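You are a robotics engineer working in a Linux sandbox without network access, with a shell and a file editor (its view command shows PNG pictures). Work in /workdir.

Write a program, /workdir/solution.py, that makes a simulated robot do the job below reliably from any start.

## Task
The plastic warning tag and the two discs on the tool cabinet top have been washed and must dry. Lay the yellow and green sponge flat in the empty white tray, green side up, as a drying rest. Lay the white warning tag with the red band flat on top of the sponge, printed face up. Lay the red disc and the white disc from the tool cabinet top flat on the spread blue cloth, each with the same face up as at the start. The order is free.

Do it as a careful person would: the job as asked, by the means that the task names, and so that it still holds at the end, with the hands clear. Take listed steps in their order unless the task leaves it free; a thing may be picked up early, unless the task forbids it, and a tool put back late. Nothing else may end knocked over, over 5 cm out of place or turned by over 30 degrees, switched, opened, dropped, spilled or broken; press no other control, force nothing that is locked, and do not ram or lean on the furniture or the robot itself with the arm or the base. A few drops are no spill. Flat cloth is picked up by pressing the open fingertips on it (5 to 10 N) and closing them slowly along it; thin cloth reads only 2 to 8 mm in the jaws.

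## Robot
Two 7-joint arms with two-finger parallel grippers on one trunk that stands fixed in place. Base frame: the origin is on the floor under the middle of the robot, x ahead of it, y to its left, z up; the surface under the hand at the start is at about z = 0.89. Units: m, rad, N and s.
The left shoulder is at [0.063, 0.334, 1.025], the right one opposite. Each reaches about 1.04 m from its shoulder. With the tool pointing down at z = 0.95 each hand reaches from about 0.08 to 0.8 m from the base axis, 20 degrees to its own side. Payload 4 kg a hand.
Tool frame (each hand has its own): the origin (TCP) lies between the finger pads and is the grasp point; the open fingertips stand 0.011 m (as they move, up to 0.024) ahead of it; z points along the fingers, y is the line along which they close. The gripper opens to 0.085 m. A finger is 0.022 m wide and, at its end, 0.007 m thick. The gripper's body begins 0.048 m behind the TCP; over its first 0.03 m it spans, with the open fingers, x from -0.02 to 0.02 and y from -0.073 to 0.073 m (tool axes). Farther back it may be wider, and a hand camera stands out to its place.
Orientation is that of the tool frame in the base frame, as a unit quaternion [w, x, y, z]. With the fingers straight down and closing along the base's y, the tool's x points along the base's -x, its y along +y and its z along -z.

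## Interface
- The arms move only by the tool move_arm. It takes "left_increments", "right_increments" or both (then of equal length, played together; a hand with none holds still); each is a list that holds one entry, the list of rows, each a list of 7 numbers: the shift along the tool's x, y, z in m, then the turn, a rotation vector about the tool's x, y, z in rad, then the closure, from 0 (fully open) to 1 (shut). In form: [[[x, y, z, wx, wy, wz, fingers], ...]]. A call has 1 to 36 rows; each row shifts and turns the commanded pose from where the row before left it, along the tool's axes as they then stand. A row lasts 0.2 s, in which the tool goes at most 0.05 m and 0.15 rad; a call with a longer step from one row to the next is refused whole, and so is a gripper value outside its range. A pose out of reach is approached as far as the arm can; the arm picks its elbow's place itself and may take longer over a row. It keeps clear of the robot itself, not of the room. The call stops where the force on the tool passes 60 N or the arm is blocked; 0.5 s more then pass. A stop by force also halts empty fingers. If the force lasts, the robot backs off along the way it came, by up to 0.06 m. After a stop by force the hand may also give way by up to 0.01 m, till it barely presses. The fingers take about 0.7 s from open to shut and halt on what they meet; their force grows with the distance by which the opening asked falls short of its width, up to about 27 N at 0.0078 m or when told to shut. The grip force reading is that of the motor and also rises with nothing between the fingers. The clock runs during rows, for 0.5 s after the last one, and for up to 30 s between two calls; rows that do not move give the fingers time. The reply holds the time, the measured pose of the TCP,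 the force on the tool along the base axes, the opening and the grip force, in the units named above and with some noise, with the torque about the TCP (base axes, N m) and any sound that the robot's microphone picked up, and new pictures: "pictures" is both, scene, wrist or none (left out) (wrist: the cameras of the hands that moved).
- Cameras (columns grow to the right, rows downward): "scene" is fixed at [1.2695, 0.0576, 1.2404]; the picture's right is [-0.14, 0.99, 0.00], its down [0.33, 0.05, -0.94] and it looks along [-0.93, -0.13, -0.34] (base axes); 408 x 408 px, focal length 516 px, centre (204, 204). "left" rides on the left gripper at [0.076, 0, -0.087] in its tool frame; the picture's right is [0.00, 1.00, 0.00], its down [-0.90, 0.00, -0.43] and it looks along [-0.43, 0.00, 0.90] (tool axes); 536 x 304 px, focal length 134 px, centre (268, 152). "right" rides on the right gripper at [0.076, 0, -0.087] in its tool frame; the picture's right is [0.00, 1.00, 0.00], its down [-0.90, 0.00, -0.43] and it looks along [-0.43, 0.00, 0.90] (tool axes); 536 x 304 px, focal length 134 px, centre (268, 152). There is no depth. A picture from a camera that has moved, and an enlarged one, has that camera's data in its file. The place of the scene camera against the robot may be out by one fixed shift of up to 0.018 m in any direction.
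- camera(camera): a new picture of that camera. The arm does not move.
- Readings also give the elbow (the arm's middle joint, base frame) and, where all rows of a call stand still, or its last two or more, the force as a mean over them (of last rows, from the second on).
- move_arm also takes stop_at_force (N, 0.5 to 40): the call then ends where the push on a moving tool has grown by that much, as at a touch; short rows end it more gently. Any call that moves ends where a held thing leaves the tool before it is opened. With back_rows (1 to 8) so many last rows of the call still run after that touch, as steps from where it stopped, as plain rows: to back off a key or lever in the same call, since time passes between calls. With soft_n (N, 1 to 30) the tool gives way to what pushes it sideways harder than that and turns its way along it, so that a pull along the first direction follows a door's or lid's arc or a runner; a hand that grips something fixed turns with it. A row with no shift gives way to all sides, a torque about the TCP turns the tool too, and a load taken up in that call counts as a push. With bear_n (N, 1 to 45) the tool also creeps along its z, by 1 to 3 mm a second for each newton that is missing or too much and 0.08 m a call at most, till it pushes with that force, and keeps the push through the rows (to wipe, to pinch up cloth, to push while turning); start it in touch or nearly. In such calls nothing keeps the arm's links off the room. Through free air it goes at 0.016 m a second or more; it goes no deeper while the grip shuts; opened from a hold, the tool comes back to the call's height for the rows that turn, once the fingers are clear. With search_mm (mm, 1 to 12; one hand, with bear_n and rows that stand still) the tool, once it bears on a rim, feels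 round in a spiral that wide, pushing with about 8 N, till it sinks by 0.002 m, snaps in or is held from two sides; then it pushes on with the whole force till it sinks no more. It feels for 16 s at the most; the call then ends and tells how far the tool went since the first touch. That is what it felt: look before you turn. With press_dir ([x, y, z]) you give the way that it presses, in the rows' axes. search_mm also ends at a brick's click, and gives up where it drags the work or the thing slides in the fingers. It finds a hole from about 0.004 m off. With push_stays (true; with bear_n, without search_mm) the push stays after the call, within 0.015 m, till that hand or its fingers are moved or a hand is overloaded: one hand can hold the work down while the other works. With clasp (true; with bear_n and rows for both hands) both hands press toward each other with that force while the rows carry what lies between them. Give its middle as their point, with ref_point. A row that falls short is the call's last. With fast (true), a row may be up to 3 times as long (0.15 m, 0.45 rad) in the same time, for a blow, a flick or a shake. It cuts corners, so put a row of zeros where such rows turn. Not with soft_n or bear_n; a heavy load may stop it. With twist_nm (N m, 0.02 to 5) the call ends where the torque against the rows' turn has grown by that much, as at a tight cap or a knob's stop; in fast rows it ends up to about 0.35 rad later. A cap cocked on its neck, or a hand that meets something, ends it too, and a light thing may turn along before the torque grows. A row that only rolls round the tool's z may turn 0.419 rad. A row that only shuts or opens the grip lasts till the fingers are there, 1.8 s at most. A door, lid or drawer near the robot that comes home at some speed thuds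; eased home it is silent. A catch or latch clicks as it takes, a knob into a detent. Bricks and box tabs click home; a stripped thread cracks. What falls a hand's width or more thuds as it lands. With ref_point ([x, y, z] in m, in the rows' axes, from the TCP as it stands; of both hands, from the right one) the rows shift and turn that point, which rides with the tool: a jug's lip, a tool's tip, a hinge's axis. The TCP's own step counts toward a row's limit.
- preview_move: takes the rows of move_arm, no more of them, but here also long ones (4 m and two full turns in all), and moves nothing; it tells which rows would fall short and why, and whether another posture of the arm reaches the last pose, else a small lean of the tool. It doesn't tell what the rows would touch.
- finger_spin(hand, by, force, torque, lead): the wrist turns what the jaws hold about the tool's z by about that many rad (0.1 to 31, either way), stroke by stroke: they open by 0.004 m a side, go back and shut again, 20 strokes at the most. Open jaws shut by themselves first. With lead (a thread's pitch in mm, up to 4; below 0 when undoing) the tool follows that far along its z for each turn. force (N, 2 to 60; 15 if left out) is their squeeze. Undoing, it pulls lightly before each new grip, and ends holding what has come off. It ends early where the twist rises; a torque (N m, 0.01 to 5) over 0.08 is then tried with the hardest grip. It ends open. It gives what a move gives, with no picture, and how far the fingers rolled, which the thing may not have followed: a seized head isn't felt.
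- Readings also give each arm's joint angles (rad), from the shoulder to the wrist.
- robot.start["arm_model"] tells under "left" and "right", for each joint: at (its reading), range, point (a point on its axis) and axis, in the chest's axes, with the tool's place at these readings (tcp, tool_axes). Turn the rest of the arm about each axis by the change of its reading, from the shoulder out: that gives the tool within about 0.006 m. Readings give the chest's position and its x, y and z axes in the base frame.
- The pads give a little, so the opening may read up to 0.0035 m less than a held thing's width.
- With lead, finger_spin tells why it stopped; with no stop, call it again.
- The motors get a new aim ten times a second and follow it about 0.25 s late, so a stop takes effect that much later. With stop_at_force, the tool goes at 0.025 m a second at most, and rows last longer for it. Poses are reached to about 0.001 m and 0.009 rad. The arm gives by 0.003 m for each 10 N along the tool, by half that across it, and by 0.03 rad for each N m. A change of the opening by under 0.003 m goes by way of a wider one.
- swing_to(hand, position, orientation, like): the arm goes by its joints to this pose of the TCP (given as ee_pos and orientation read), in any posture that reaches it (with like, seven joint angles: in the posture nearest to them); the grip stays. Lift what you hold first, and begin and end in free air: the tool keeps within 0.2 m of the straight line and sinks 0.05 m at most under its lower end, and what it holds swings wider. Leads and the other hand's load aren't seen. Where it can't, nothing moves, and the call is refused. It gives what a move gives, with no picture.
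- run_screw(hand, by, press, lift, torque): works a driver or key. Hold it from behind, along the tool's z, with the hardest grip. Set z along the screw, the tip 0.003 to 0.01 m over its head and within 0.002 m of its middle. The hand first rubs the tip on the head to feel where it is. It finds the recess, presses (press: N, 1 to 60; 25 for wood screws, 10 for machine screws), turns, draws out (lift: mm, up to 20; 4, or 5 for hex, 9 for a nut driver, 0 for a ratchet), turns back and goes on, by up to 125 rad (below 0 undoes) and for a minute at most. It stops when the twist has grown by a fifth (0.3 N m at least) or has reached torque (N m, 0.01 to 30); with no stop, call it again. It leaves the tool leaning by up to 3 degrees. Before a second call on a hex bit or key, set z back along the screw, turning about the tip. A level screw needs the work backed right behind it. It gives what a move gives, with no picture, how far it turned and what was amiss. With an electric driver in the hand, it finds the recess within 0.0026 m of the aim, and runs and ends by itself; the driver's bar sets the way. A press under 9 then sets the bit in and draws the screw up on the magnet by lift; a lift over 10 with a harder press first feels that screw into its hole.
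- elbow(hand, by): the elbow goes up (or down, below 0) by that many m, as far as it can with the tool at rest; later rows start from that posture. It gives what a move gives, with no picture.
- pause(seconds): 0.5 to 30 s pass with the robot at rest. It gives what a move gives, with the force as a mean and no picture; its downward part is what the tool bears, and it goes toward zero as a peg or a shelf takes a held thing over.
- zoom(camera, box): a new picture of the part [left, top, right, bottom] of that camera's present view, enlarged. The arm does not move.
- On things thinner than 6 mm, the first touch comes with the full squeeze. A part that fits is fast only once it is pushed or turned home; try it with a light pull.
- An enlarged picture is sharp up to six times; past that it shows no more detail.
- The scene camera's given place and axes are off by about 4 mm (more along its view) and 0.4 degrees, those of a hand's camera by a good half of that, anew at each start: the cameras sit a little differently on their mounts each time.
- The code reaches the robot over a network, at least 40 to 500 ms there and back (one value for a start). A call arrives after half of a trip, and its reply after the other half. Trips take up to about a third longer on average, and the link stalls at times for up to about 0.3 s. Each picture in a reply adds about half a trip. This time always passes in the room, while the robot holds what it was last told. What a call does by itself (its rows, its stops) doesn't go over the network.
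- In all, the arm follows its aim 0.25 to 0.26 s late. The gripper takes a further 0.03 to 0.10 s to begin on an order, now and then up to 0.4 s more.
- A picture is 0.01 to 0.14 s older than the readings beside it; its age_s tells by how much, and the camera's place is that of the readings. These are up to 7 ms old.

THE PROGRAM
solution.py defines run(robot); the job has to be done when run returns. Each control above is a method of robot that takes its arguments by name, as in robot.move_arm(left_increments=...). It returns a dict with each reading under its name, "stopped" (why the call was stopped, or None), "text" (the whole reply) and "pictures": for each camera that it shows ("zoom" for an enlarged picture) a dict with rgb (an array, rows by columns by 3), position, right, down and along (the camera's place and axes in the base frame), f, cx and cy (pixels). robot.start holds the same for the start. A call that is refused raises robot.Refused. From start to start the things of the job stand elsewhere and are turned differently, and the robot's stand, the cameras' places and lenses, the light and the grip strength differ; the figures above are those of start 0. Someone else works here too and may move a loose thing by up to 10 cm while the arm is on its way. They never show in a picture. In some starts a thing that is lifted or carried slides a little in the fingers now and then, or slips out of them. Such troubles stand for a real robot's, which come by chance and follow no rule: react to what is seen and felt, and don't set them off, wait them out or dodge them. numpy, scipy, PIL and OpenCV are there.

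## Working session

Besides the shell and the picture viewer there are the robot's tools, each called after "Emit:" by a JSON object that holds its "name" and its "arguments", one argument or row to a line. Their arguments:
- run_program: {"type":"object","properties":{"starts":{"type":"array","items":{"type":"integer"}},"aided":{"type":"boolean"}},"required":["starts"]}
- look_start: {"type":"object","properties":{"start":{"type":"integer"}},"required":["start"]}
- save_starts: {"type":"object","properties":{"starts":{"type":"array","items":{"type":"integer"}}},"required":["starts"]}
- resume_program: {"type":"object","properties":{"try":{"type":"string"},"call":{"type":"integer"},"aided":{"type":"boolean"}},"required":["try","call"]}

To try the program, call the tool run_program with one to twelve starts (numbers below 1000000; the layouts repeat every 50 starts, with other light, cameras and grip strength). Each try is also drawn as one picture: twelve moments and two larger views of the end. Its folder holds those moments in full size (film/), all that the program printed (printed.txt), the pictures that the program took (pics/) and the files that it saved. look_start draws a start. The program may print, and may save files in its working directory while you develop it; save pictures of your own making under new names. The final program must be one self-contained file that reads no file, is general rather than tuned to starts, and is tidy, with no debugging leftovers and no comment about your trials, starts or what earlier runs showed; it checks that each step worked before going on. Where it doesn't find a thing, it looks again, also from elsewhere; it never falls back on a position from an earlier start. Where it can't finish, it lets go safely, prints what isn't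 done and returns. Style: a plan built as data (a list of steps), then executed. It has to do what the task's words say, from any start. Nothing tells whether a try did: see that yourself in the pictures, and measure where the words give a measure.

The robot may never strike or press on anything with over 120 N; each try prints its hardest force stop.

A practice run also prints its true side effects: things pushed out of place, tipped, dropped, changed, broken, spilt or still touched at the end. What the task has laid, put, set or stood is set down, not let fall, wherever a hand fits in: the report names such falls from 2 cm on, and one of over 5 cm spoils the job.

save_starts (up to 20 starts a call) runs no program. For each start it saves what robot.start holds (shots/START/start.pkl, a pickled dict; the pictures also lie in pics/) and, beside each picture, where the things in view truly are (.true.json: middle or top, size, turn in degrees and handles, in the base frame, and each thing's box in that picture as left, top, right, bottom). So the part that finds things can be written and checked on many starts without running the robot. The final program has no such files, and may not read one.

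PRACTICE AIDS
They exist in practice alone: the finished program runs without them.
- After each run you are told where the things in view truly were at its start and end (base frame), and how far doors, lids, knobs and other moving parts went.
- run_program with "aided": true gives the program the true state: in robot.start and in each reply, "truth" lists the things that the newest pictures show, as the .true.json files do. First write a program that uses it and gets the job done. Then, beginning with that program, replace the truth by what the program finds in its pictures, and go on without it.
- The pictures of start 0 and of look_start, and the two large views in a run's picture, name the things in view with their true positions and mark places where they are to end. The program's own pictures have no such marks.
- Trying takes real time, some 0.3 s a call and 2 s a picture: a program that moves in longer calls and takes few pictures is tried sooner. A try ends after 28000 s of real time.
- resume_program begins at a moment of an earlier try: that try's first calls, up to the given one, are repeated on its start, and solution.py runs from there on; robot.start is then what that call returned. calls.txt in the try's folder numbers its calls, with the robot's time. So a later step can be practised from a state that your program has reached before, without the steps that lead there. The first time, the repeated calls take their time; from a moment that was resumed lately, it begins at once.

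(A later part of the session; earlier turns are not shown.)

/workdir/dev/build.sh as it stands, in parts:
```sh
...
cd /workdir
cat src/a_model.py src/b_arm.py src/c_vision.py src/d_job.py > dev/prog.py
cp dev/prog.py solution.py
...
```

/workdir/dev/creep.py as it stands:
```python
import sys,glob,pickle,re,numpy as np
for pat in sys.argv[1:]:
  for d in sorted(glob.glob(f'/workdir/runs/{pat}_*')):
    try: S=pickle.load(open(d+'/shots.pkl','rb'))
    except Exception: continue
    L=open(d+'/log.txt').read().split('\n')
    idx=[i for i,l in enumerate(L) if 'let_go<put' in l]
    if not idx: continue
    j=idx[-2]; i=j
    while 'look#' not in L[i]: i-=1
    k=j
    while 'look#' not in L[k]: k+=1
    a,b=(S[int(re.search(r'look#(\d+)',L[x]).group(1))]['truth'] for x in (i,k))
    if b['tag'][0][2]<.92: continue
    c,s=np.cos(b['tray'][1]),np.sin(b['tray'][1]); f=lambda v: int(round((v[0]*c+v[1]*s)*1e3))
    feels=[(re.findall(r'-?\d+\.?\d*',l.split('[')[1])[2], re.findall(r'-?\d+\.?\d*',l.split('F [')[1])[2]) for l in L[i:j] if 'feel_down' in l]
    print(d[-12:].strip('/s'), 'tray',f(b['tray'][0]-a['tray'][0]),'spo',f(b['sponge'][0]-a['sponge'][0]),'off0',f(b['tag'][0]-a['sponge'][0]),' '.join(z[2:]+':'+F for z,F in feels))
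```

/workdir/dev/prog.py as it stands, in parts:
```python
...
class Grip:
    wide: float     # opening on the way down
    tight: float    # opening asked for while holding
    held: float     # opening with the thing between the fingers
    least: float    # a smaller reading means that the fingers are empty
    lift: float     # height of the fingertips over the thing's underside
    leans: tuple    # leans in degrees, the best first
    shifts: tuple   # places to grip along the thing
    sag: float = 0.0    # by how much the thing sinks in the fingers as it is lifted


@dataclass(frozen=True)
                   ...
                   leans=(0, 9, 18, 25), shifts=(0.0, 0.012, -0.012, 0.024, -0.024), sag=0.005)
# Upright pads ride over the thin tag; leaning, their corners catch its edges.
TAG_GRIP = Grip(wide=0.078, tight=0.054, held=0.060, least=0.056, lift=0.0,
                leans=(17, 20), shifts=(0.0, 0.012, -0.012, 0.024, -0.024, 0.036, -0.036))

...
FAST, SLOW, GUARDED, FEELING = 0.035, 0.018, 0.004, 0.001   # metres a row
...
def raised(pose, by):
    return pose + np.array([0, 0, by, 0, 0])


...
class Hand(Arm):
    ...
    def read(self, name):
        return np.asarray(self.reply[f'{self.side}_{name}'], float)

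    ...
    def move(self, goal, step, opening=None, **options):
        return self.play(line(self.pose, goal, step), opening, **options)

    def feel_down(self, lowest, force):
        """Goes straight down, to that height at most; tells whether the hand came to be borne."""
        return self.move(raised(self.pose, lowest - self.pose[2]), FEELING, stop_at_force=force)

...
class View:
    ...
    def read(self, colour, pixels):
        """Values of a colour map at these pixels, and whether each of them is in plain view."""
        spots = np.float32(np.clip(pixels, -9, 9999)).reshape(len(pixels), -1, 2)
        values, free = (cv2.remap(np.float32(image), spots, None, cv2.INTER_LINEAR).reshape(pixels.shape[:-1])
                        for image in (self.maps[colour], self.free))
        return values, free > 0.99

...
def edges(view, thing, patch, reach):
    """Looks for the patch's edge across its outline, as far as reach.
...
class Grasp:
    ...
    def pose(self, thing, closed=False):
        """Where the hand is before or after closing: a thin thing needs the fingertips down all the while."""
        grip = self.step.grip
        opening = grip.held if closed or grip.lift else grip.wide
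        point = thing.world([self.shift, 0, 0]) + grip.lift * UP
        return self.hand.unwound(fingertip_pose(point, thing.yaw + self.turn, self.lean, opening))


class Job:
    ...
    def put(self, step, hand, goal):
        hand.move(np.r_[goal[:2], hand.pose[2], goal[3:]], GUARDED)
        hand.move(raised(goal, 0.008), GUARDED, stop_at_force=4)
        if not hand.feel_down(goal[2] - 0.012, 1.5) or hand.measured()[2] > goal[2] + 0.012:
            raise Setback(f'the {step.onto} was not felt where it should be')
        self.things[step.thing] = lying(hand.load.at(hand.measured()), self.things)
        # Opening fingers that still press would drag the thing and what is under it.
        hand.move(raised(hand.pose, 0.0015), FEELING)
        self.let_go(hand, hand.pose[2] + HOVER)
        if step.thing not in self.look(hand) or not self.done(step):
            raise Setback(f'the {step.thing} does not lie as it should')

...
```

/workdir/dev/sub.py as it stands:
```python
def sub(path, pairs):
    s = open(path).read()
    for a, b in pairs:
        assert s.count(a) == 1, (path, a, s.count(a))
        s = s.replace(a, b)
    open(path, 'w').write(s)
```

```bash
cd /workdir; python3 - <<'E'
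exec(open('dev/sub.py').read())
sub('src/a_model.py',[("    sag: float = 0.0    # by how much the thing sinks in the fingers as it is lifted\n",
"    sag: float = 0.0    # by how much the thing sinks in the fingers as it is lifted\n    touch: float = 1.5  # force that ends setting it down\n"),
("# Upright pads ride over the thin tag; leaning, their corners catch its edges.\n",
 "# Upright pads ride over the thin tag; leaning, their corners catch its edges. Pressed down, it shifts the sponge.\n"),
("shifts=(0.0, 0.012, -0.012, 0.024, -0.024, 0.036, -0.036))","shifts=(0.0, 0.012, -0.012, 0.024, -0.024, 0.036, -0.036), touch=0.5)")])
sub('src/b_arm.py',[('''        """Goes straight down, to that height at most; tells whether the hand came to be borne."""
        return self.move(raised(self.pose, lowest - self.pose[2]), FEELING, stop_at_force=force)''',
'''        """Goes straight down, to that height at most and slower for a lighter touch; tells whether it touched."""
        return self.move(raised(self.pose, lowest - self.pose[2]), FEELING * min(force, 1), stop_at_force=force)''')])
sub('src/d_job.py',[("if not hand.feel_down(goal[2] - 0.012, 1.5) or hand","if not hand.feel_down(goal[2] - 0.012, step.grip.touch) or hand")])
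E
dev/build.sh spy; awk 'length>120' dev/prog.py
```

```text
(no output)
```

Emit:
{"name": "run_program", "arguments": {
  "starts": [4039,4037,4003,4009,4014,4020,4027,4032,4036,4038,4011,4017],
  "aided": true
}}

```text
start 4039: the program ran to its end; ended at 275 s after 129 calls; force stops 0; side effects: none; picture: runs/040_start4039/film.png
truly, at the start (base frame, m): sponge middle [0.498, 0.277, 0.906]; white stock tray top [0.41, 0.02, 0.893], turned 90.0 degrees; warning tag middle [0.7, 0.213, 0.891], turned -152.0 degrees; red disc middle [0.53, 0.028, 0.892], turned 102.0 degrees; microfibre cloth middle [0.623, -0.168, 0.893]; white disc middle [0.606, 0.126, 0.892], turned 31.0 degrees; spray bottle trigger middle [0.37, 0.319, 1.07], turned to -0.0 degrees (shut 0.0, open 20.0); spray bottle middle [0.38, 0.29, 1.002], turned -70.0 degrees; stock tray middle [0.41, 0.02, 0.905], turned 90.0 degrees; top tool cabinet drawer middle [0.653, 0.02, 0.776], slid to 0.0 (shut 0.0, open 0.415)
truly, at the end (base frame, m): sponge middle [0.41, 0.019, 0.91]; white stock tray top [0.41, 0.02, 0.893], turned 90.0 degrees; warning tag middle [0.41, 0.018, 0.927], turned -90.0 degrees; red disc middle [0.626, -0.098, 0.898], turned 74.0 degrees; microfibre cloth middle [0.623, -0.168, 0.893]; white disc middle [0.658, -0.165, 0.898], turned 29.0 degrees; spray bottle trigger middle [0.37, 0.319, 1.07], turned to -0.0 degrees (shut 0.0, open 20.0); spray bottle middle [0.38, 0.29, 1.002], turned -70.0 degrees; stock tray middle [0.41, 0.02, 0.905], turned 90.0 degrees
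truly, parts that move: spray bottle trigger turns from 0 (shut) to 20 (open) degrees: -0 at the start, -0 to -0 on the way, -0 at the end; top tool cabinet drawer slides from 0 (shut) to 415 (open) mm: 0 at the start, 0 to 0 on the way, 0 at the end; emergency stop button slides from 0 (shut) to 8 (open) mm: 0 at the start, 0 to 0 on the way, 0 at the end; second tool cabinet drawer slides from 0 (shut) to 415 (open) mm: 0 at the start, 0 to 0 on the way, 0 at the end; main switch turns from 0 (shut) to 90 (open) degrees: 90 at the start, 90 to 90 on the way, 90 at the end; lamp switch turns from 0 (shut) to 90 (open) degrees: 0 at the start, 0 to 0 on the way, 0 at the end
setback: the right hand stopped in row 16 (right hand): the held thing left the tool; the commanded pose is now the measured one
setback: the left hand stopped in row 11 (left hand): the held thing left the tool; the commanded pose is now the measured one
done: the red disc flat on the cloth
done: the white disc flat on the cloth
done: the sponge flat in the tray, green side up
done: the tag flat on the sponge, printed face up

start 4037: the program ran to its end; ended at 277 s after 133 calls; force stops 0; side effects: none; picture: runs/040_start4037/film.png
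truly, at the start (base frame, m): sponge middle [0.568, 0.132, 0.906]; white stock tray top [0.455, -0.159, 0.893], turned 91.0 degrees; warning tag middle [0.727, -0.099, 0.891], turned 91.0 degrees; red disc middle [0.601, 0.015, 0.892], turned 37.0 degrees; microfibre cloth middle [0.673, -0.268, 0.893]; white disc middle [0.687, 0.01, 0.892], turned -86.0 degrees; spray bottle trigger middle [0.42, 0.219, 1.07], turned to -0.0 degrees (shut 0.0, open 20.0); spray bottle middle [0.43, 0.19, 1.002], turned -70.0 degrees; stock tray middle [0.455, -0.159, 0.905], turned 91.0 degrees; top tool cabinet drawer middle [0.703, -0.08, 0.776], slid to 0.0 (shut 0.0, open 0.415)
truly, at the end (base frame, m): sponge middle [0.456, -0.16, 0.91]; white stock tray top [0.455, -0.159, 0.893], turned 91.0 degrees; warning tag middle [0.458, -0.158, 0.927], turned 90.0 degrees; red disc middle [0.709, -0.255, 0.898], turned 38.0 degrees; microfibre cloth middle [0.676, -0.259, 0.893]; white disc middle [0.712, -0.181, 0.898], turned -85.0 degrees; spray bottle middle [0.43, 0.19, 1.002], turned -70.0 degrees; stock tray middle [0.455, -0.159, 0.905], turned 91.0 degrees
truly, parts that move: spray bottle trigger turns from 0 (shut) to 20 (open) degrees: -0 at the start, -0 to -0 on the way, -0 at the end; top tool cabinet drawer slides from 0 (shut) to 415 (open) mm: 0 at the start, 0 to 0 on the way, 0 at the end
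setback: the fingers closed without the tag
done: the red disc flat on the cloth
done: the white disc flat on the cloth
done: the sponge flat in the tray, green side up
done: the tag flat on the sponge, printed face up

start 4003: the program ran to its end; ended at 194 s after 105 calls; force stops 0; side effects: none; picture: runs/040_start4003/film.png
truly, at the start (base frame, m): sponge middle [0.571, 0.084, 0.906]; white stock tray top [0.41, -0.03, 0.893], turned 90.0 degrees; warning tag middle [0.654, 0.209, 0.891], turned -13.0 degrees; red disc middle [0.582, -0.039, 0.892], turned 113.0 degrees; microfibre cloth middle [0.624, -0.218, 0.893]; white disc middle [0.712, 0.006, 0.892], turned 161.0 degrees; spray bottle trigger middle [0.369, 0.269, 1.07], turned to -0.0 degrees (shut 0.0, open 20.0); spray bottle middle [0.38, 0.24, 1.002], turned -70.0 degrees; stock tray middle [0.41, -0.03, 0.905], turned 90.0 degrees; top tool cabinet drawer middle [0.653, -0.03, 0.776], slid to 0.0 (shut 0.0, open 0.415)
truly, at the end (base frame, m): sponge middle [0.412, -0.028, 0.91]; white stock tray top [0.41, -0.03, 0.893], turned 90.0 degrees; warning tag middle [0.41, -0.029, 0.927], turned -90.0 degrees; red disc middle [0.66, -0.221, 0.898], turned 110.0 degrees; microfibre cloth middle [0.624, -0.218, 0.893]; white disc middle [0.665, -0.148, 0.898], turned 158.0 degrees; spray bottle middle [0.38, 0.24, 1.002], turned -70.0 degrees; stock tray middle [0.41, -0.03, 0.905], turned 90.0 degrees
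truly, parts that move: spray bottle trigger turns from 0 (shut) to 20 (open) degrees: -0 at the start, -0 to -0 on the way, -0 at the end; top tool cabinet drawer slides from 0 (shut) to 415 (open) mm: 0 at the start, 0 to 0 on the way, 0 at the end; emergency stop button slides from 0 (shut) to 8 (open) mm: 0 at the start, 0 to 0 on the way, 0 at the end; main switch turns from 0 (shut) to 90 (open) degrees: 90 at the start, 90 to 90 on the way, 90 at the end
done: the red disc flat on the cloth
done: the white disc flat on the cloth
done: the sponge flat in the tray, green side up
done: the tag flat on the sponge, printed face up

start 4009: the program ran to its end; ended at 203 s after 109 calls; force stops 0; side effects: none; picture: runs/040_start4009/film.png
truly, at the start (base frame, m): sponge middle [0.579, 0.27, 0.906]; white stock tray top [0.41, -0.03, 0.893], turned 90.0 degrees; warning tag middle [0.64, 0.171, 0.891], turned 114.0 degrees; red disc middle [0.61, -0.048, 0.892], turned 18.0 degrees; microfibre cloth middle [0.624, -0.218, 0.893]; white disc middle [0.725, -0.032, 0.892], turned -10.0 degrees; spray bottle trigger middle [0.369, 0.269, 1.07], turned to -0.0 degrees (shut 0.0, open 20.0); spray bottle middle [0.38, 0.24, 1.002], turned -70.0 degrees; stock tray middle [0.41, -0.03, 0.905], turned 90.0 degrees; top tool cabinet drawer middle [0.653, -0.03, 0.776], slid to 0.0 (shut 0.0, open 0.415)
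truly, at the end (base frame, m): sponge middle [0.412, -0.031, 0.91]; white stock tray top [0.41, -0.03, 0.893], turned 90.0 degrees; warning tag middle [0.413, -0.03, 0.927], turned 90.0 degrees; red disc middle [0.658, -0.218, 0.898], turned 18.0 degrees; microfibre cloth middle [0.624, -0.218, 0.893]; white disc middle [0.663, -0.15, 0.898], turned -13.0 degrees; spray bottle trigger middle [0.369, 0.269, 1.07], turned to -0.0 degrees (shut 0.0, open 20.0); spray bottle middle [0.38, 0.24, 1.002], turned -70.0 degrees; stock tray middle [0.41, -0.03, 0.905], turned 90.0 degrees
truly, parts that move: spray bottle trigger turns from 0 (shut) to 20 (open) degrees: -0 at the start, -0 to -0 on the way, -0 at the end; top tool cabinet drawer slides from 0 (shut) to 415 (open) mm: 0 at the start, 0 to 0 on the way, 0 at the end; emergency stop button slides from 0 (shut) to 8 (open) mm: 0 at the start, 0 to 0 on the way, 0 at the end; main switch turns from 0 (shut) to 90 (open) degrees: 90 at the start, 90 to 90 on the way, 90 at the end
done: the red disc flat on the cloth
done: the white disc flat on the cloth
done: the sponge flat in the tray, green side up
done: the tag flat on the sponge, printed face up

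start 4014: the program ran to its end; ended at 184 s after 105 calls; force stops 0; side effects: none; picture: runs/040_start4014/film.png
truly, at the start (base frame, m): sponge middle [0.76, 0.061, 0.906]; white stock tray top [0.46, -0.03, 0.893], turned 90.0 degrees; warning tag middle [0.734, 0.197, 0.891], turned -165.0 degrees; red disc middle [0.626, 0.017, 0.892], turned -95.0 degrees; microfibre cloth middle [0.673, -0.218, 0.893]; white disc middle [0.699, -0.027, 0.892], turned -59.0 degrees; spray bottle trigger middle [0.42, 0.269, 1.07], turned to -0.0 degrees (shut 0.0, open 20.0); spray bottle middle [0.43, 0.24, 1.002], turned -70.0 degrees; stock tray middle [0.46, -0.03, 0.905], turned 90.0 degrees
truly, at the end (base frame, m): sponge middle [0.46, -0.028, 0.91]; white stock tray top [0.46, -0.03, 0.893], turned 90.0 degrees; warning tag middle [0.458, -0.028, 0.927], turned -89.0 degrees; red disc middle [0.706, -0.219, 0.898], turned -127.0 degrees; microfibre cloth middle [0.673, -0.218, 0.893]; white disc middle [0.712, -0.15, 0.898], turned -61.0 degrees; spray bottle trigger middle [0.42, 0.269, 1.07], turned to -0.0 degrees (shut 0.0, open 20.0); spray bottle middle [0.43, 0.24, 1.002], turned -70.0 degrees; stock tray middle [0.46, -0.03, 0.905], turned 90.0 degrees
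truly, parts that move: spray bottle trigger turns from 0 (shut) to 20 (open) degrees: -0 at the start, -0 to -0 on the way, -0 at the end; top tool cabinet drawer slides from 0 (shut) to 415 (open) mm: 0 at the start, 0 to 0 on the way, 0 at the end; second tool cabinet drawer slides from 0 (shut) to 415 (open) mm: 0 at the start, 0 to 0 on the way, 0 at the end
done: the red disc flat on the cloth
done: the white disc flat on the cloth
done: the sponge flat in the tray, green side up
done: the tag flat on the sponge, printed face up

start 4020: the program ran to its end; ended at 186 s after 107 calls; force stops 0; side effects: none; picture: runs/040_start4020/film.png
truly, at the start (base frame, m): sponge middle [0.537, 0.241, 0.906]; white stock tray top [0.41, -0.03, 0.893], turned 90.0 degrees; warning tag middle [0.683, 0.216, 0.891], turned -155.0 degrees; red disc middle [0.555, 0.138, 0.892], turned -148.0 degrees; microfibre cloth middle [0.623, -0.218, 0.893]; white disc middle [0.704, 0.031, 0.892], turned -92.0 degrees; spray bottle trigger middle [0.37, 0.269, 1.07], turned to -0.0 degrees (shut 0.0, open 20.0); spray bottle middle [0.38, 0.24, 1.002], turned -70.0 degrees; stock tray middle [0.41, -0.03, 0.905], turned 90.0 degrees
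truly, at the end (base frame, m): sponge middle [0.412, -0.03, 0.91]; white stock tray top [0.41, -0.03, 0.893], turned 90.0 degrees; warning tag middle [0.412, -0.03, 0.927], turned -90.0 degrees; red disc middle [0.66, -0.213, 0.898], turned -145.0 degrees; microfibre cloth middle [0.624, -0.219, 0.893]; white disc middle [0.659, -0.149, 0.898], turned -95.0 degrees; spray bottle trigger middle [0.37, 0.269, 1.07], turned to -0.0 degrees (shut 0.0, open 20.0); spray bottle middle [0.38, 0.24, 1.002], turned -70.0 degrees; stock tray middle [0.41, -0.03, 0.905], turned 90.0 degrees
truly, parts that move: spray bottle trigger turns from 0 (shut) to 20 (open) degrees: -0 at the start, -0 to -0 on the way, -0 at the end; top tool cabinet drawer slides from 0 (shut) to 415 (open) mm: 0 at the start, 0 to 0 on the way, 0 at the end; emergency stop button slides from 0 (shut) to 8 (open) mm: 0 at the start, 0 to 0 on the way, 0 at the end; main switch turns from 0 (shut) to 90 (open) degrees: 90 at the start, 90 to 90 on the way, 90 at the end
done: the red disc flat on the cloth
done: the white disc flat on the cloth
done: the sponge flat in the tray, green side up
done: the tag flat on the sponge, printed face up

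start 4027: the program ran to its end; ended at 206 s after 115 calls; force stops 0; side effects: none; picture: runs/040_start4027/film.png
truly, at the start (base frame, m): sponge middle [0.571, 0.268, 0.906]; white stock tray top [0.41, -0.03, 0.893], turned 90.0 degrees; warning tag middle [0.71, 0.15, 0.891], turned -109.0 degrees; red disc middle [0.592, 0.018, 0.892], turned -35.0 degrees; microfibre cloth middle [0.623, -0.218, 0.893]; white disc middle [0.718, -0.026, 0.892], turned -167.0 degrees; spray bottle trigger middle [0.37, 0.269, 1.07], turned to -0.0 degrees (shut 0.0, open 20.0); spray bottle middle [0.38, 0.24, 1.002], turned -70.0 degrees; stock tray middle [0.41, -0.03, 0.905], turned 90.0 degrees
truly, at the end (base frame, m): sponge middle [0.411, -0.032, 0.91]; white stock tray top [0.41, -0.03, 0.893], turned 90.0 degrees; warning tag middle [0.413, -0.031, 0.927], turned -91.0 degrees; red disc middle [0.652, -0.215, 0.898], turned -32.0 degrees; microfibre cloth middle [0.623, -0.219, 0.893]; white disc middle [0.665, -0.15, 0.898], turned -170.0 degrees; spray bottle middle [0.38, 0.24, 1.002], turned -70.0 degrees; stock tray middle [0.41, -0.03, 0.905], turned 90.0 degrees
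truly, parts that move: spray bottle trigger turns from 0 (shut) to 20 (open) degrees: -0 at the start, -0 to -0 on the way, -0 at the end; top tool cabinet drawer slides from 0 (shut) to 415 (open) mm: 0 at the start, 0 to 0 on the way, 0 at the end; main switch turns from 0 (shut) to 90 (open) degrees: 90 at the start, 90 to 90 on the way, 90 at the end
done: the red disc flat on the cloth
done: the white disc flat on the cloth
done: the sponge flat in the tray, green side up
done: the tag flat on the sponge, printed face up

start 4032: the program ran to its end; ended at 200 s after 108 calls; force stops 0; side effects: none; picture: runs/040_start4032/film.png
truly, at the start (base frame, m): sponge middle [0.626, -0.187, 0.906]; white stock tray top [0.79, 0.03, 0.893], turned -90.0 degrees; warning tag middle [0.506, -0.214, 0.891], turned -28.0 degrees; red disc middle [0.595, -0.061, 0.892], turned -91.0 degrees; microfibre cloth middle [0.577, 0.218, 0.893]; white disc middle [0.445, 0.016, 0.892], turned -179.0 degrees; top tool cabinet drawer middle [0.547, 0.03, 0.776], slid to 0.0 (shut 0.0, open 0.415)
truly, at the end (base frame, m): sponge middle [0.779, -0.018, 0.91]; white stock tray top [0.79, 0.03, 0.893], turned -90.0 degrees; warning tag middle [0.778, -0.017, 0.927], turned -89.0 degrees; red disc middle [0.545, 0.223, 0.898], turned -93.0 degrees; microfibre cloth middle [0.577, 0.218, 0.893]; white disc middle [0.541, 0.15, 0.898], turned -175.0 degrees; spray bottle trigger middle [0.83, -0.269, 1.07], turned to -0.0 degrees (shut 0.0, open 20.0); spray bottle middle [0.82, -0.24, 1.002], turned 110.0 degrees; stock tray middle [0.79, 0.03, 0.905], turned -90.0 degrees; top tool cabinet drawer middle [0.547, 0.03, 0.776], slid to 0.0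 (shut 0.0, open 0.415)
truly, parts that move: top tool cabinet drawer slides from 0 (shut) to 415 (open) mm: 0 at the start, 0 to 0 on the way, 0 at the end; spray bottle trigger turns from 0 (shut) to 20 (open) degrees: -0 at the start, -0 to -0 on the way, -0 at the end; second tool cabinet drawer slides from 0 (shut) to 415 (open) mm: 0 at the start, 0 to 0 on the way, 0 at the end; third tool cabinet drawer slides from 0 (shut) to 415 (open) mm: 0 at the start, 0 to 0 on the way, 0 at the end; emergency stop button slides from 0 (shut) to 8 (open) mm: 0 at the start, 0 to 0 on the way, 0 at the end; parts scale tare button slides from 0 (shut) to 2 (open) mm: -0 at the start, -0 to -0 on the way, -0 at the end
done: the red disc flat on the cloth
done: the white disc flat on the cloth
done: the sponge flat in the tray, green side up
done: the tag flat on the sponge, printed face up

start 4036: the program ran to its end; ended at 327 s after 161 calls; force stops 0; side effects: none; picture: runs/040_start4036/film.png
truly, at the start (base frame, m): sponge middle [0.504, 0.196, 0.906]; white stock tray top [0.41, -0.08, 0.893], turned 90.0 degrees; warning tag middle [0.669, 0.147, 0.891], turned -50.0 degrees; red disc middle [0.548, 0.007, 0.892], turned -58.0 degrees; microfibre cloth middle [0.623, -0.268, 0.893]; white disc middle [0.719, -0.069, 0.892], turned 54.0 degrees; spray bottle trigger middle [0.37, 0.219, 1.07], turned to -0.0 degrees (shut 0.0, open 20.0); spray bottle middle [0.38, 0.19, 1.002], turned -70.0 degrees; stock tray middle [0.41, -0.08, 0.905], turned 90.0 degrees
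truly, at the end (base frame, m): sponge middle [0.41, -0.08, 0.91]; white stock tray top [0.41, -0.08, 0.893], turned 90.0 degrees; warning tag middle [0.411, -0.08, 0.927], turned -90.0 degrees; red disc middle [0.658, -0.271, 0.898], turned -56.0 degrees; microfibre cloth middle [0.624, -0.269, 0.893]; white disc middle [0.66, -0.2, 0.898], turned 52.0 degrees; spray bottle trigger middle [0.37, 0.219, 1.07], turned to -0.0 degrees (shut 0.0, open 20.0); spray bottle middle [0.38, 0.19, 1.002], turned -70.0 degrees; stock tray middle [0.41, -0.08, 0.905], turned 90.0 degrees; top tool cabinet drawer middle [0.653, -0.08, 0.776], slid to 0.0 (shut 0.0, open 0.415)
truly, parts that move: spray bottle trigger turns from 0 (shut) to 20 (open) degrees: -0 at the start, -0 to -0 on the way, -0 at the end; top tool cabinet drawer slides from 0 (shut) to 415 (open) mm: 0 at the start, 0 to 0 on the way, 0 at the end; second tool cabinet drawer slides from 0 (shut) to 415 (open) mm: 0 at the start, 0 to 0 on the way, 0 at the end
setback: the tag is not where it was
setback: the left hand stopped in row 11 (left hand): the held thing left the tool; the commanded pose is now the measured one
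setback: the tag does not lie as it should
done: the red disc flat on the cloth
done: the white disc flat on the cloth
done: the sponge flat in the tray, green side up
done: the tag flat on the sponge, printed face up

start 4038: the program ran to its end; ended at 202 s after 104 calls; force stops 0; side effects: none; picture: runs/040_start4038/film.png
truly, at the start (base frame, m): sponge middle [0.511, 0.208, 0.906]; white stock tray top [0.41, -0.03, 0.893], turned 90.0 degrees; warning tag middle [0.638, 0.23, 0.891], turned 177.0 degrees; red disc middle [0.602, -0.023, 0.892], turned 67.0 degrees; microfibre cloth middle [0.623, -0.218, 0.893]; white disc middle [0.695, 0.106, 0.892], turned 83.0 degrees; spray bottle trigger middle [0.37, 0.269, 1.07], turned to -0.0 degrees (shut 0.0, open 20.0); spray bottle middle [0.38, 0.24, 1.002], turned -70.0 degrees; stock tray middle [0.41, -0.03, 0.905], turned 90.0 degrees
truly, at the end (base frame, m): sponge middle [0.41, -0.03, 0.91]; white stock tray top [0.41, -0.03, 0.893], turned 90.0 degrees; warning tag middle [0.408, -0.029, 0.927], turned 90.0 degrees; red disc middle [0.659, -0.221, 0.898], turned 65.0 degrees; microfibre cloth middle [0.624, -0.219, 0.893]; white disc middle [0.662, -0.149, 0.898], turned 80.0 degrees; spray bottle middle [0.38, 0.24, 1.002], turned -70.0 degrees; stock tray middle [0.41, -0.03, 0.905], turned 90.0 degrees
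truly, parts that move: spray bottle trigger turns from 0 (shut) to 20 (open) degrees: -0 at the start, -0 to -0 on the way, -0 at the end; top tool cabinet drawer slides from 0 (shut) to 415 (open) mm: 0 at the start, 0 to 0 on the way, 0 at the end; second tool cabinet drawer slides from 0 (shut) to 415 (open) mm: 0 at the start, 0 to 0 on the way, 0 at the end; third tool cabinet drawer slides from 0 (shut) to 415 (open) mm: 0 at the start, 0 to 0 on the way, 0 at the end; emergency stop button slides from 0 (shut) to 8 (open) mm: 0 at the start, 0 to 0 on the way, 0 at the end; main switch turns from 0 (shut) to 90 (open) degrees: 90 at the start, 90 to 90 on the way, 90 at the end
done: the red disc flat on the cloth
done: the white disc flat on the cloth
done: the sponge flat in the tray, green side up
done: the tag flat on the sponge, printed face up

start 4011: the program ran to its end; ended at 187 s after 105 calls; force stops 0; side effects: none; picture: runs/040_start4011/film.png
truly, at the start (base frame, m): sponge middle [0.535, 0.153, 0.906]; white stock tray top [0.382, -0.064, 0.893], turned -95.0 degrees; warning tag middle [0.682, 0.069, 0.891], turned -78.0 degrees; red disc middle [0.535, 0.034, 0.892], turned -7.0 degrees; microfibre cloth middle [0.623, -0.268, 0.893]; white disc middle [0.743, -0.013, 0.892], turned -139.0 degrees; spray bottle trigger middle [0.37, 0.219, 1.07], turned to -0.0 degrees (shut 0.0, open 20.0); spray bottle middle [0.38, 0.19, 1.002], turned -70.0 degrees; stock tray middle [0.382, -0.064, 0.905], turned -95.0 degrees
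truly, at the end (base frame, m): sponge middle [0.38, -0.064, 0.91]; white stock tray top [0.382, -0.064, 0.893], turned -95.0 degrees; warning tag middle [0.379, -0.064, 0.927], turned -96.0 degrees; red disc middle [0.619, -0.249, 0.898], turned -8.0 degrees; microfibre cloth middle [0.624, -0.268, 0.893]; white disc middle [0.695, -0.27, 0.898], turned -143.0 degrees; spray bottle trigger middle [0.37, 0.219, 1.07], turned to -0.0 degrees (shut 0.0, open 20.0); spray bottle middle [0.38, 0.19, 1.002], turned -70.0 degrees; stock tray middle [0.382, -0.064, 0.905], turned -95.0 degrees; top tool cabinet drawer middle [0.653, -0.08, 0.776], slid to 0.0 (shut 0.0, open 0.415)
truly, parts that move: spray bottle trigger turns from 0 (shut) to 20 (open) degrees: -0 at the start, -0 to -0 on the way, -0 at the end; top tool cabinet drawer slides from 0 (shut) to 415 (open) mm: 0 at the start, 0 to 0 on the way, 0 at the end; parts scale tare button slides from 0 (shut) to 2 (open) mm: -0 at the start, -0 to -0 on the way, -0 at the end; emergency stop button slides from 0 (shut) to 8 (open) mm: 0 at the start, 0 to 0 on the way, 0 at the end
setback: the right hand stopped in row 15 (right hand): the held thing left the tool; the commanded pose is now the measured one
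done: the red disc flat on the cloth
done: the white disc flat on the cloth
done: the sponge flat in the tray, green side up
done: the tag flat on the sponge, printed face up

start 4017: the program ran to its end; ended at 225 s after 104 calls; force stops 0; side effects: none; picture: runs/040_start4017/film.png
truly, at the start (base frame, m): sponge middle [0.525, 0.137, 0.906]; white stock tray top [0.379, -0.039, 0.893], turned 95.0 degrees; warning tag middle [0.651, 0.145, 0.891], turned -81.0 degrees; red disc middle [0.565, -0.004, 0.892], turned 90.0 degrees; microfibre cloth middle [0.623, -0.268, 0.893]; white disc middle [0.721, 0.065, 0.892], turned 100.0 degrees; spray bottle trigger middle [0.37, 0.219, 1.07], turned to -0.0 degrees (shut 0.0, open 20.0); spray bottle middle [0.38, 0.19, 1.002], turned -70.0 degrees; stock tray middle [0.379, -0.039, 0.905], turned 95.0 degrees
truly, at the end (base frame, m): sponge middle [0.381, -0.04, 0.91]; white stock tray top [0.379, -0.04, 0.893], turned 95.0 degrees; warning tag middle [0.382, -0.04, 0.927], turned -84.0 degrees; red disc middle [0.654, -0.269, 0.898], turned 87.0 degrees; microfibre cloth middle [0.623, -0.268, 0.893]; white disc middle [0.66, -0.2, 0.898], turned 98.0 degrees; spray bottle trigger middle [0.37, 0.219, 1.07], turned to -0.0 degrees (shut 0.0, open 20.0); spray bottle middle [0.38, 0.19, 1.002], turned -70.0 degrees; stock tray middle [0.379, -0.04, 0.905], turned 95.0 degrees; top tool cabinet drawer middle [0.653, -0.08, 0.776], slid to 0.0 (shut 0.0, open 0.415)
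truly, parts that move: spray bottle trigger turns from 0 (shut) to 20 (open) degrees: -0 at the start, -0 to -0 on the way, -0 at the end; top tool cabinet drawer slides from 0 (shut) to 415 (open) mm: 0 at the start, 0 to 0 on the way, 0 at the end; emergency stop button slides from 0 (shut) to 8 (open) mm: 0 at the start, 0 to 0 on the way, 0 at the end
done: the red disc flat on the cloth
done: the white disc flat on the cloth
done: the sponge flat in the tray, green side up
done: the tag flat on the sponge, printed face up
```

```bash
cd /workdir; python3 dev/creep.py 040; grep -n ">>>" runs/040_start4036/log.txt; awk '/not where it was/{p=1} p' runs/040_start4036/log.txt | cut -c1-190 | sed 's/ el \[[^]]*\]//; s/ q7 [-0-9.]*//' | head -80
```

```text
40_start4003 tray 0 spo 0 off0 -1 948:-0.1
40_start4009 tray 0 spo -1 off0 0 948:0.1
40_start4011 tray 0 spo 0 off0 0 948:-0.1
40_start4014 tray 0 spo 0 off0 0 948:1.3
40_start4017 tray -1 spo -1 off0 -1 948:1.
40_start4020 tray 0 spo 0 off0 0 947:2.2
40_start4027 tray 0 spo 0 off0 1 948:0.
40_start4032 tray 0 spo 1 off0 0 948:-0.1
40_start4036 tray 0 spo 0 off0 0 944:0.3
40_start4037 tray 0 spo -1 off0 1 948:1.3
40_start4038 tray 0 spo 0 off0 1 948:0.4
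40_start4039 tray 0 spo 0 off0 -1 948:-0.2
79:>>> setback: the tag is not where it was
101:>>> setback: the left hand stopped in row 11 (left hand): the held thing left the tool; the commanded pose is now the measured one
131:>>> setback: the tag does not lie as it should
159:>>> done: the red disc flat on the cloth
160:>>> done: the white disc flat on the cloth
161:>>> done: the sponge flat in the tray, green side up
162:>>> done: the tag flat on the sponge, printed face up
>>> setback: the tag is not where it was
 81 t=160.8 let_go<recover     l n= 3 [ 0.671  0.148  0.917  3.847 -0.297] e [1 0 1 1 1] roll -4 F [-0.1 -0.1  0.1] w 0.085 g 0.0  
 82 t=162.8 let_go<recover     l n= 5 [ 0.671  0.148  0.992  3.847 -0.297] e [ 0 -1  2  1  1] roll -4 F [0.7 0.  0.2] w 0.085 g 0.1  
 83 t=167.2 travel<survey      l n=18 [0.501 0.149 1.192 1.568 0.004] e [ 1 -1  2 -3  4] roll -1 F [ 0.  -0.5  0.1] w 0.085 g 0.0  
 84 t=170.8 travel<survey      r n=14 [ 0.5   -0.149  1.188  4.715  0.001] e [ 0  1 -2  3  1] roll -1 F [ 0.9  0.3 -0.1] w 0.0847 g 0.0  
 86 look#17 x2 2.9s  cab[ 0.541 -0.081  0.89 ]90 clo[-2 -1  0]-0 red[ 4 -7 -1]-0 spo[ 1  0 -1]-0 tag[ 2 -2  0]-1 tra[2 0 0]-0 whi[ 2 -3 -1]-0
 87 t=178.3 travel<park        r n=14 [ 0.39  -0.39   1.191  2.891  0.001] e [ 0  0  1 -5  1] roll -4 F [ 0.1 -0.8 -0.1] w 0.0847 g 0.1  
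 88 t=180.9 travel<approach    l n= 9 [0.606 0.184 0.966 0.62  0.297] e [2 0 0 4 0] roll -0 F [ 0.3 -0.4 -0.2] w 0.0782 g 0.2  
 89 look#18 x1 0.2s  tag[-1 -1  0]-1
 90 t=184.9 approach           l n=13 [0.597 0.186 0.919 0.613 0.295] e [-4  1  1 -4 -2] roll 6 F [-0.1 -0.4  0.7] w 0.0782 g 0.1  
 91 look#19 x1 0.1s  tag[-1 -1  0]-1
 92 t=186.7 pick               l n= 2 [0.601 0.184 0.919 0.62  0.298] e [0 0 0 3 2] roll -3 F [-0.5 -0.8 -0.3] w 0.0782 g 0.0  
 93 t=190.9 feel_down<pick     l n=20 [0.601 0.183 0.906 0.62  0.297] e [ 0 -1  7  3  0] roll -0 F [-0.5  0.4  1.1] w 0.0782 g 0.1 stopped in row 17 (left hand): the fo
 94 t=192.1 pick               l n= 2 [0.601 0.183 0.906 0.62  0.297] e [ 0 -1  1  3  0] roll -0 F [-1.6 -0.3  3.9] w 0.0787 g 1.3  
 95 t=194.0 pick<<module>      l n= 3 [0.601 0.183 0.911 0.623 0.3  ] e [ 1 -1  2  6  3] roll 1 F [0.2 1.2 3.7] w 0.0595 g 14.6  
 96 t=195.4 pick               l n= 3 [0.601 0.183 0.911 0.623 0.3  ] e [ 1 -1  2  6  3] roll 1 F [0.2 1.  3.8] w 0.0595 g 15.0  
 97 t=197.1 pick               l n= 4 [0.6   0.183 0.925 0.62  0.299] e [ 0 -1  0  3  2] roll -1 F [ 0.4  0.3 -1.5] w 0.0595 g 15.0  
 98 t=201.3 travel<carry       l n=16 [ 0.555 -0.084  0.927 -0.002  0.303] e [ 0 -2  1  0  4] roll -2 F [-0.2 -0.6  0. ] w 0.0595 g 14.6  
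 99 look#20 x1 0.4s  clo[-2 -1  0]-0 red[ 4 -7 -1]-0 spo[ 1  0 -1]-0 tra[2 0 0]-0 whi[ 2 -3 -1]-0
100 look#21 x1 0.1s  tag[-1  0  0]-0
101 t=204.0 carry              l n= 3 [ 0.555 -0.084  0.927 -0.002  0.303] e [0 0 0 0 0] roll -2 F [ 0.1  0.3 -0. ] w 0.0595 g 14.9  
102 t=206.9 travel<carry       l n=12 [ 0.454 -0.08   0.959 -0.002  0.297] e [39 -1  0  0 -3] roll -2 F [-2.  -1.3  0.4] w 0.0538 g 0.0 stopped in row 11 (left hand): t
>>> setback: the left hand stopped in row 11 (left hand): the held thing left the tool; the commanded pose is now the measured one
103 t=208.3 let_go<recover     l n= 3 [ 0.456 -0.079  0.958 -0.002  0.299] e [ 1  1 -1  0  2] roll 0 F [ 0.2 -0.1  0.2] w 0.0775 g 0.1  
104 t=209.5 let_go<recover     l n= 2 [ 0.455 -0.08   0.99  -0.002  0.297] e [0 1 0 0 0] roll -2 F [ 0.5 -0.3  0.2] w 0.0775 g 0.1  
105 t=212.9 travel<survey      l n=13 [0.503 0.153 1.19  1.576 0.001] e [3 4 0 6 1] roll 4 F [ 0.6 -0.3 -0.2] w 0.0853 g 0.0  
106 t=216.7 travel<survey      r n=15 [ 0.499 -0.149  1.192  4.712  0.003] e [-1  1  2  0  3] roll -3 F [ 0.7  0.8 -0.2] w 0.0848 g 0.0  
108 look#22 x2 2.7s  cab[ 0.541 -0.081  0.89 ]90 clo[-2 -1  0]-0 red[ 4 -7 -1]-0 spo[ 1  0 -1]-0 tag[ 0 -1  3]-0/[-16.   0.]t17 tra[2 0 0]-0 whi[ 2 -3 -1]-0
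109 t=224.5 travel<park        l n=14 [ 0.387  0.386  1.191  3.36  -0.004] e [-3 -4  1 -2 -4] roll 4 F [0.7 0.4 0.2] w 0.0853 g 0.1  
110 t=227.9 travel<approach    r n=13 [ 0.523 -0.077  0.985  3.135  0.293] e [ 0 -1 -1 -2 -4] roll -1 F [ 1.2 -1.2 -1. ] w 0.0782 g 0.0  
111 look#23 x1 1.0s  spo[ 1  0 -1]-0 tag[-2  0 -1]-0/[-17.   1.]t17 tra[2 0 0]-0
112 t=232.7 approach           r n=13 [ 0.523 -0.076  0.932  3.139  0.299] e [ 2 -1 -2  1  2] roll -6 F [ 0.   0.4 -0.1] w 0.0782 g 0.0  
113 look#24 x1 0.7s  tag[-2  0 -1]-0/[-17.   0.]t17
114 t=234.8 pick               r n= 1 [ 0.521 -0.074  0.932  3.139  0.297] e [0 0 0 1 0] roll 7 F [0.1 1.4 0.3] w 0.0782 g 0.0  
115 t=238.5 feel_down<pick     r n=15 [ 0.522 -0.074  0.919  3.139  0.299] e [1 1 1 1 2] roll 7 F [-0.1  0.1  0.3] w 0.0782 g 0.0  
116 t=240.4 pick<<module>      r n= 3 [ 0.523 -0.075  0.924  3.139  0.297] e [1 0 1 1 0] roll 7 F [0.4 0.  0.6] w 0.0599 g 18.1  
117 t=241.8 pick               r n= 3 [ 0.523 -0.075  0.924  3.139  0.299] e [1 0 1 1 2] roll 7 F [-0.2 -0.1  0. ] w 0.0599 g 17.9  
118 t=243.4 pick               r n= 4 [ 0.523 -0.074  0.94   3.139  0.297] e [1 1 2 1 0] roll 7 F [0.2 0.1 1. ] w 0.0599 g 17.5  
119 t=250.8 travel<carry       r n= 7 [ 0.547 -0.079  0.923  3.134 -0.006] e [ 0  1  0 -1  0] roll 6 F [ 0.8  0.7 -0.7] w 0.0599 g 18.4  
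120 look#25 x1 0.2s  spo[ 1  0 -1]-0 tra[2 0 0]-0 whi[ 2 -3 -1]-0
121 look#26 x1 0.1s  tag[-4  0 -6]-1 whi[-1 -1 -1]-0
122 t=253.3 carry              r n= 3 [ 0.547 -0.079  0.922  3.134 -0.008] e [ 1  0  0  0 -2] roll -2 F [ 0.1  0.2 -0.3] w 0.0599 g 18.3  
123 t=256.7 travel<carry       r n=12 [ 0.411 -0.08   0.954  3.136 -0.008] e [ 1 -1 -1  1 -2] roll -2 F [ 0.1  0.2 -0.7] w 0.0599 g 17.7  
124 look#27 x1 0.2s  tag[-4  0 -7]-0 tra[0 0 0]-0
125 t=258.6 carry              r n= 3 [ 0.411 -0.081  0.954  3.134 -0.008] e [ 0 -1  0 -2  0] roll -2 F [-0.2 -0.3 -0.2] w 0.0599 g 17.8  
126 t=259.6 put                r n= 1 [ 0.406 -0.08   0.955  3.134 -0.008] e [-1 -1  1 -1 -2] roll -2 F [ 0.2 -0.7 -0.1] w 0.0599 g 18.0  
127 t=260.6 put                r n= 1 [ 0.407 -0.08   0.951  3.134 -0.008] e [-1 -1  0 -1 -2] roll -2 F [-0.9 -0.1  1. ] w 0.0599 g 18.0  
128 t=265.0 feel_down<put      r n=36 [ 0.407 -0.079  0.944  3.134 -0.008] e [ 0  0 11 -1 -2] roll -2 F [ 0.4 -0.1 -0.1] w 0.0599 g 18.4 stopped in row 18 (right hand)
129 t=266.2 put                r n= 2 [ 0.407 -0.079  0.945  3.134 -0.008] e [ 0  0  0 -1 -2] roll -2 F [ 0.2 -0.1 -0.4] w 0.0599 g 18.3  
130 t=267.7 let_go<put         r n= 3 [ 0.407 -0.079  0.945  3.134 -0.004] e [ 0  0  0 -1  2] roll 6 F [0.3 0.  0. ] w 0.0779 g 0.0  
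131 t=269.4 let_go<put         r n= 4 [ 0.407 -0.078  1.005  3.134 -0.004] e [ 0  1  0 -1  2] roll 4 F [-0.2  0.2  0.6] w 0.0779 g 0.1  
132 look#28 x1 1.2s  spo[ -2 -20  -1]-5 tag[-1  0 -1]-1 tra[0 0 0]-0
>>> setback: the tag does not lie as it should
133 t=274.5 travel<survey      l n=14 [0.502 0.15  1.19  1.565 0.004] e [ 2  0  0 -6  4] roll 1 F [-0.3  0.3 -0.2] w 0.0853 g 0.0  
134 t=278.0 travel<survey      r n=13 [ 0.501 -0.153  1.189  4.718 -0.006] e [ 1 -3 -1  6 -6] roll 6 F [ 0.   0.1 -1.1] w 0.0851 g 0.1  
136 look#29 x2 2.4s  cab[ 0.541 -0.081  0.89 ]90 clo[-2 -1  0]-0 red[ 4 -7 -1]-0 spo[ -2 -20  -1]-5 tag[-1  0 -1]-1 tra[0 0 0]-0 whi[-1 -1 -1]-0
137 t=285.1 travel<park        l n=14 [0.388 0.388 1.188 3.362 0.003] e [-2 -2 -2  5  3] roll 8 F [-0.3  0.4  0.5] w 0.0853 g 0.1  
138 t=288.6 travel<approach    r n=13 [ 0.415 -0.059  1.003  3.176 -0.346] e [-2  3  1 -8  3] roll -2 F [0.4 1.2 0.5] w 0.0778 g 0.1  
139 look#30 x1 0.3s  clo[-2 -1  0]-0 red[ 4 -7 -1]-0 tag[-1  0 -1]-1 tra[0 0 0]-0 whi[-1 -1 -1]-0
140 t=292.7 approach           r n=13 [ 0.418 -0.062  0.954  3.187 -0.35 ] e [ 1 -1  0  2 -1] roll 6 F [-0.2 -0.1 -0.7] w 0.0778 g 0.1  
141 look#31 x1 0.4s  tag[-1  0 -1]-1 tra[0 0 0]-0
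142 t=294.5 pick               r n= 1 [ 0.417 -0.061  0.953  3.187 -0.346] e [0 0 0 2 3] roll -2 F [-0.7 -0.5 -0.5] w 0.0778 g 0.0  
143 t=298.5 feel_down<pick     r n=16 [ 0.419 -0.062  0.938  3.186 -0.344] e [ 1 -1  0  1  5] roll -0 F [-0.3  0.2  0.2] w 0.0778 g 0.0  
144 t=300.4 pick<<module>      r n= 3 [ 0.417 -0.061  0.943  3.189 -0.344] e [2 0 0 4 5] roll -2 F [-0.7  0.2  0.3] w 0.0601 g 17.6  
145 t=301.8 pick               r n= 3 [ 0.417 -0.061  0.943  3.189 -0.344] e [2 0 0 4 5] roll -2 F [-0.1  0.5  0.4] w 0.0601 g 18.0  
146 t=303.4 pick               r n= 4 [ 0.417 -0.062  0.958  3.189 -0.346] e [ 1 -1  0  4  3] roll -2 F [0.1 0.6 0.2] w 0.0601 g 17.9  
147 t=304.6 travel<carry       r n= 2 [ 0.413 -0.079  0.956  3.14  -0.344] e [ 0 -1  1  2  0] roll -0 F [-0.5 -0.4 -0.1] w 0.0601 g 18.1  
148 look#32 x1 0.2s  clo[-2 -1  0]-0 tag[ 0 -2 -2]-0 tra[0 0 0]-0 whi[-1 -1 -1]-0
149 look#33 x1 0.5s  tag[-1 -1 -2]-0 tra[0 0 0]-0
150 t=307.4 carry              r n= 3 [ 0.413 -0.079  0.956  3.14  -0.344] e [0 0 0 0 0] roll -0 F [ 0.  -0.2 -0. ] w 0.0601 g 18.0  
151 t=308.4 put                r n= 1 [ 0.413 -0.079  0.955  3.14  -0.344] e [0 0 0 3 0] roll -0 F [-0.2  0.4 -0.5] w 0.0601 g 18.2  
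152 t=309.6 put                r n= 2 [ 0.414 -0.079  0.95   3.14  -0.344] e [ 1  0 -1  3  0] roll -0 F [-1.   0.4 -0.8] w 0.0601 g 18.3  
153 t=313.7 feel_down<put      r n=36 [ 0.414 -0.078  0.944  3.14  -0.344] e [ 1  1 11  3  0] roll -0 F [ 0.6 -1.1  0.3] w 0.0601 g 18.6 stopped in row 17 (right ha
154 t=314.9 put                r n= 2 [ 0.413 -0.079  0.945  3.14  -0.344] e [ 0  0 -1  3  0] roll -0 F [ 0.5 -0.3  0.2] w 0.0601 g 17.9  
155 t=316.5 let_go<put         r n= 3 [ 0.413 -0.079  0.945  3.14  -0.344] e [ 0  0 -1  3  0] roll -0 F [0.  0.  0.1] w 0.078 g 0.1  
156 t=318.0 let_go<put         r n= 4 [ 0.413 -0.078  1.003  3.14  -0.344] e [ 0  0 -2  3  0] roll -0 F [-0.7  0.1 -0.6] w 0.078 g 0.1  
157 look#34 x1 0.3s  clo[-2 -1  0]-0 tag[ 0  0 -1]-0 tra[1 0 0]-0 whi[-1 -1 -1]-0
158 t=322.3 travel<survey      l n=14 [0.5   0.15  1.19  1.571 0.003] e [0 0 0 0 3] roll 0 F [-0.4  0.1  0.6] w 0.0853 g 0.0  
159 t=325.8 travel<survey      r n=13 [ 0.501 -0.15   1.192  4.71  -0.001] e [ 1  0  2 -3 -1] roll -4 F [0.2 0.2 0.4] w 0.0853 g 0.1  
161 look#35 x2 2.0s  cab[ 0.541 -0.081  0.89 ]90 clo[-2 -1  0]-0 red[ 4 -7 -1]-0 spo[ 2  1 -1]-1 tag[ 0  0 -1]-0 tra[1 0 0]-0 whi[-1 -1 -1]-0
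```

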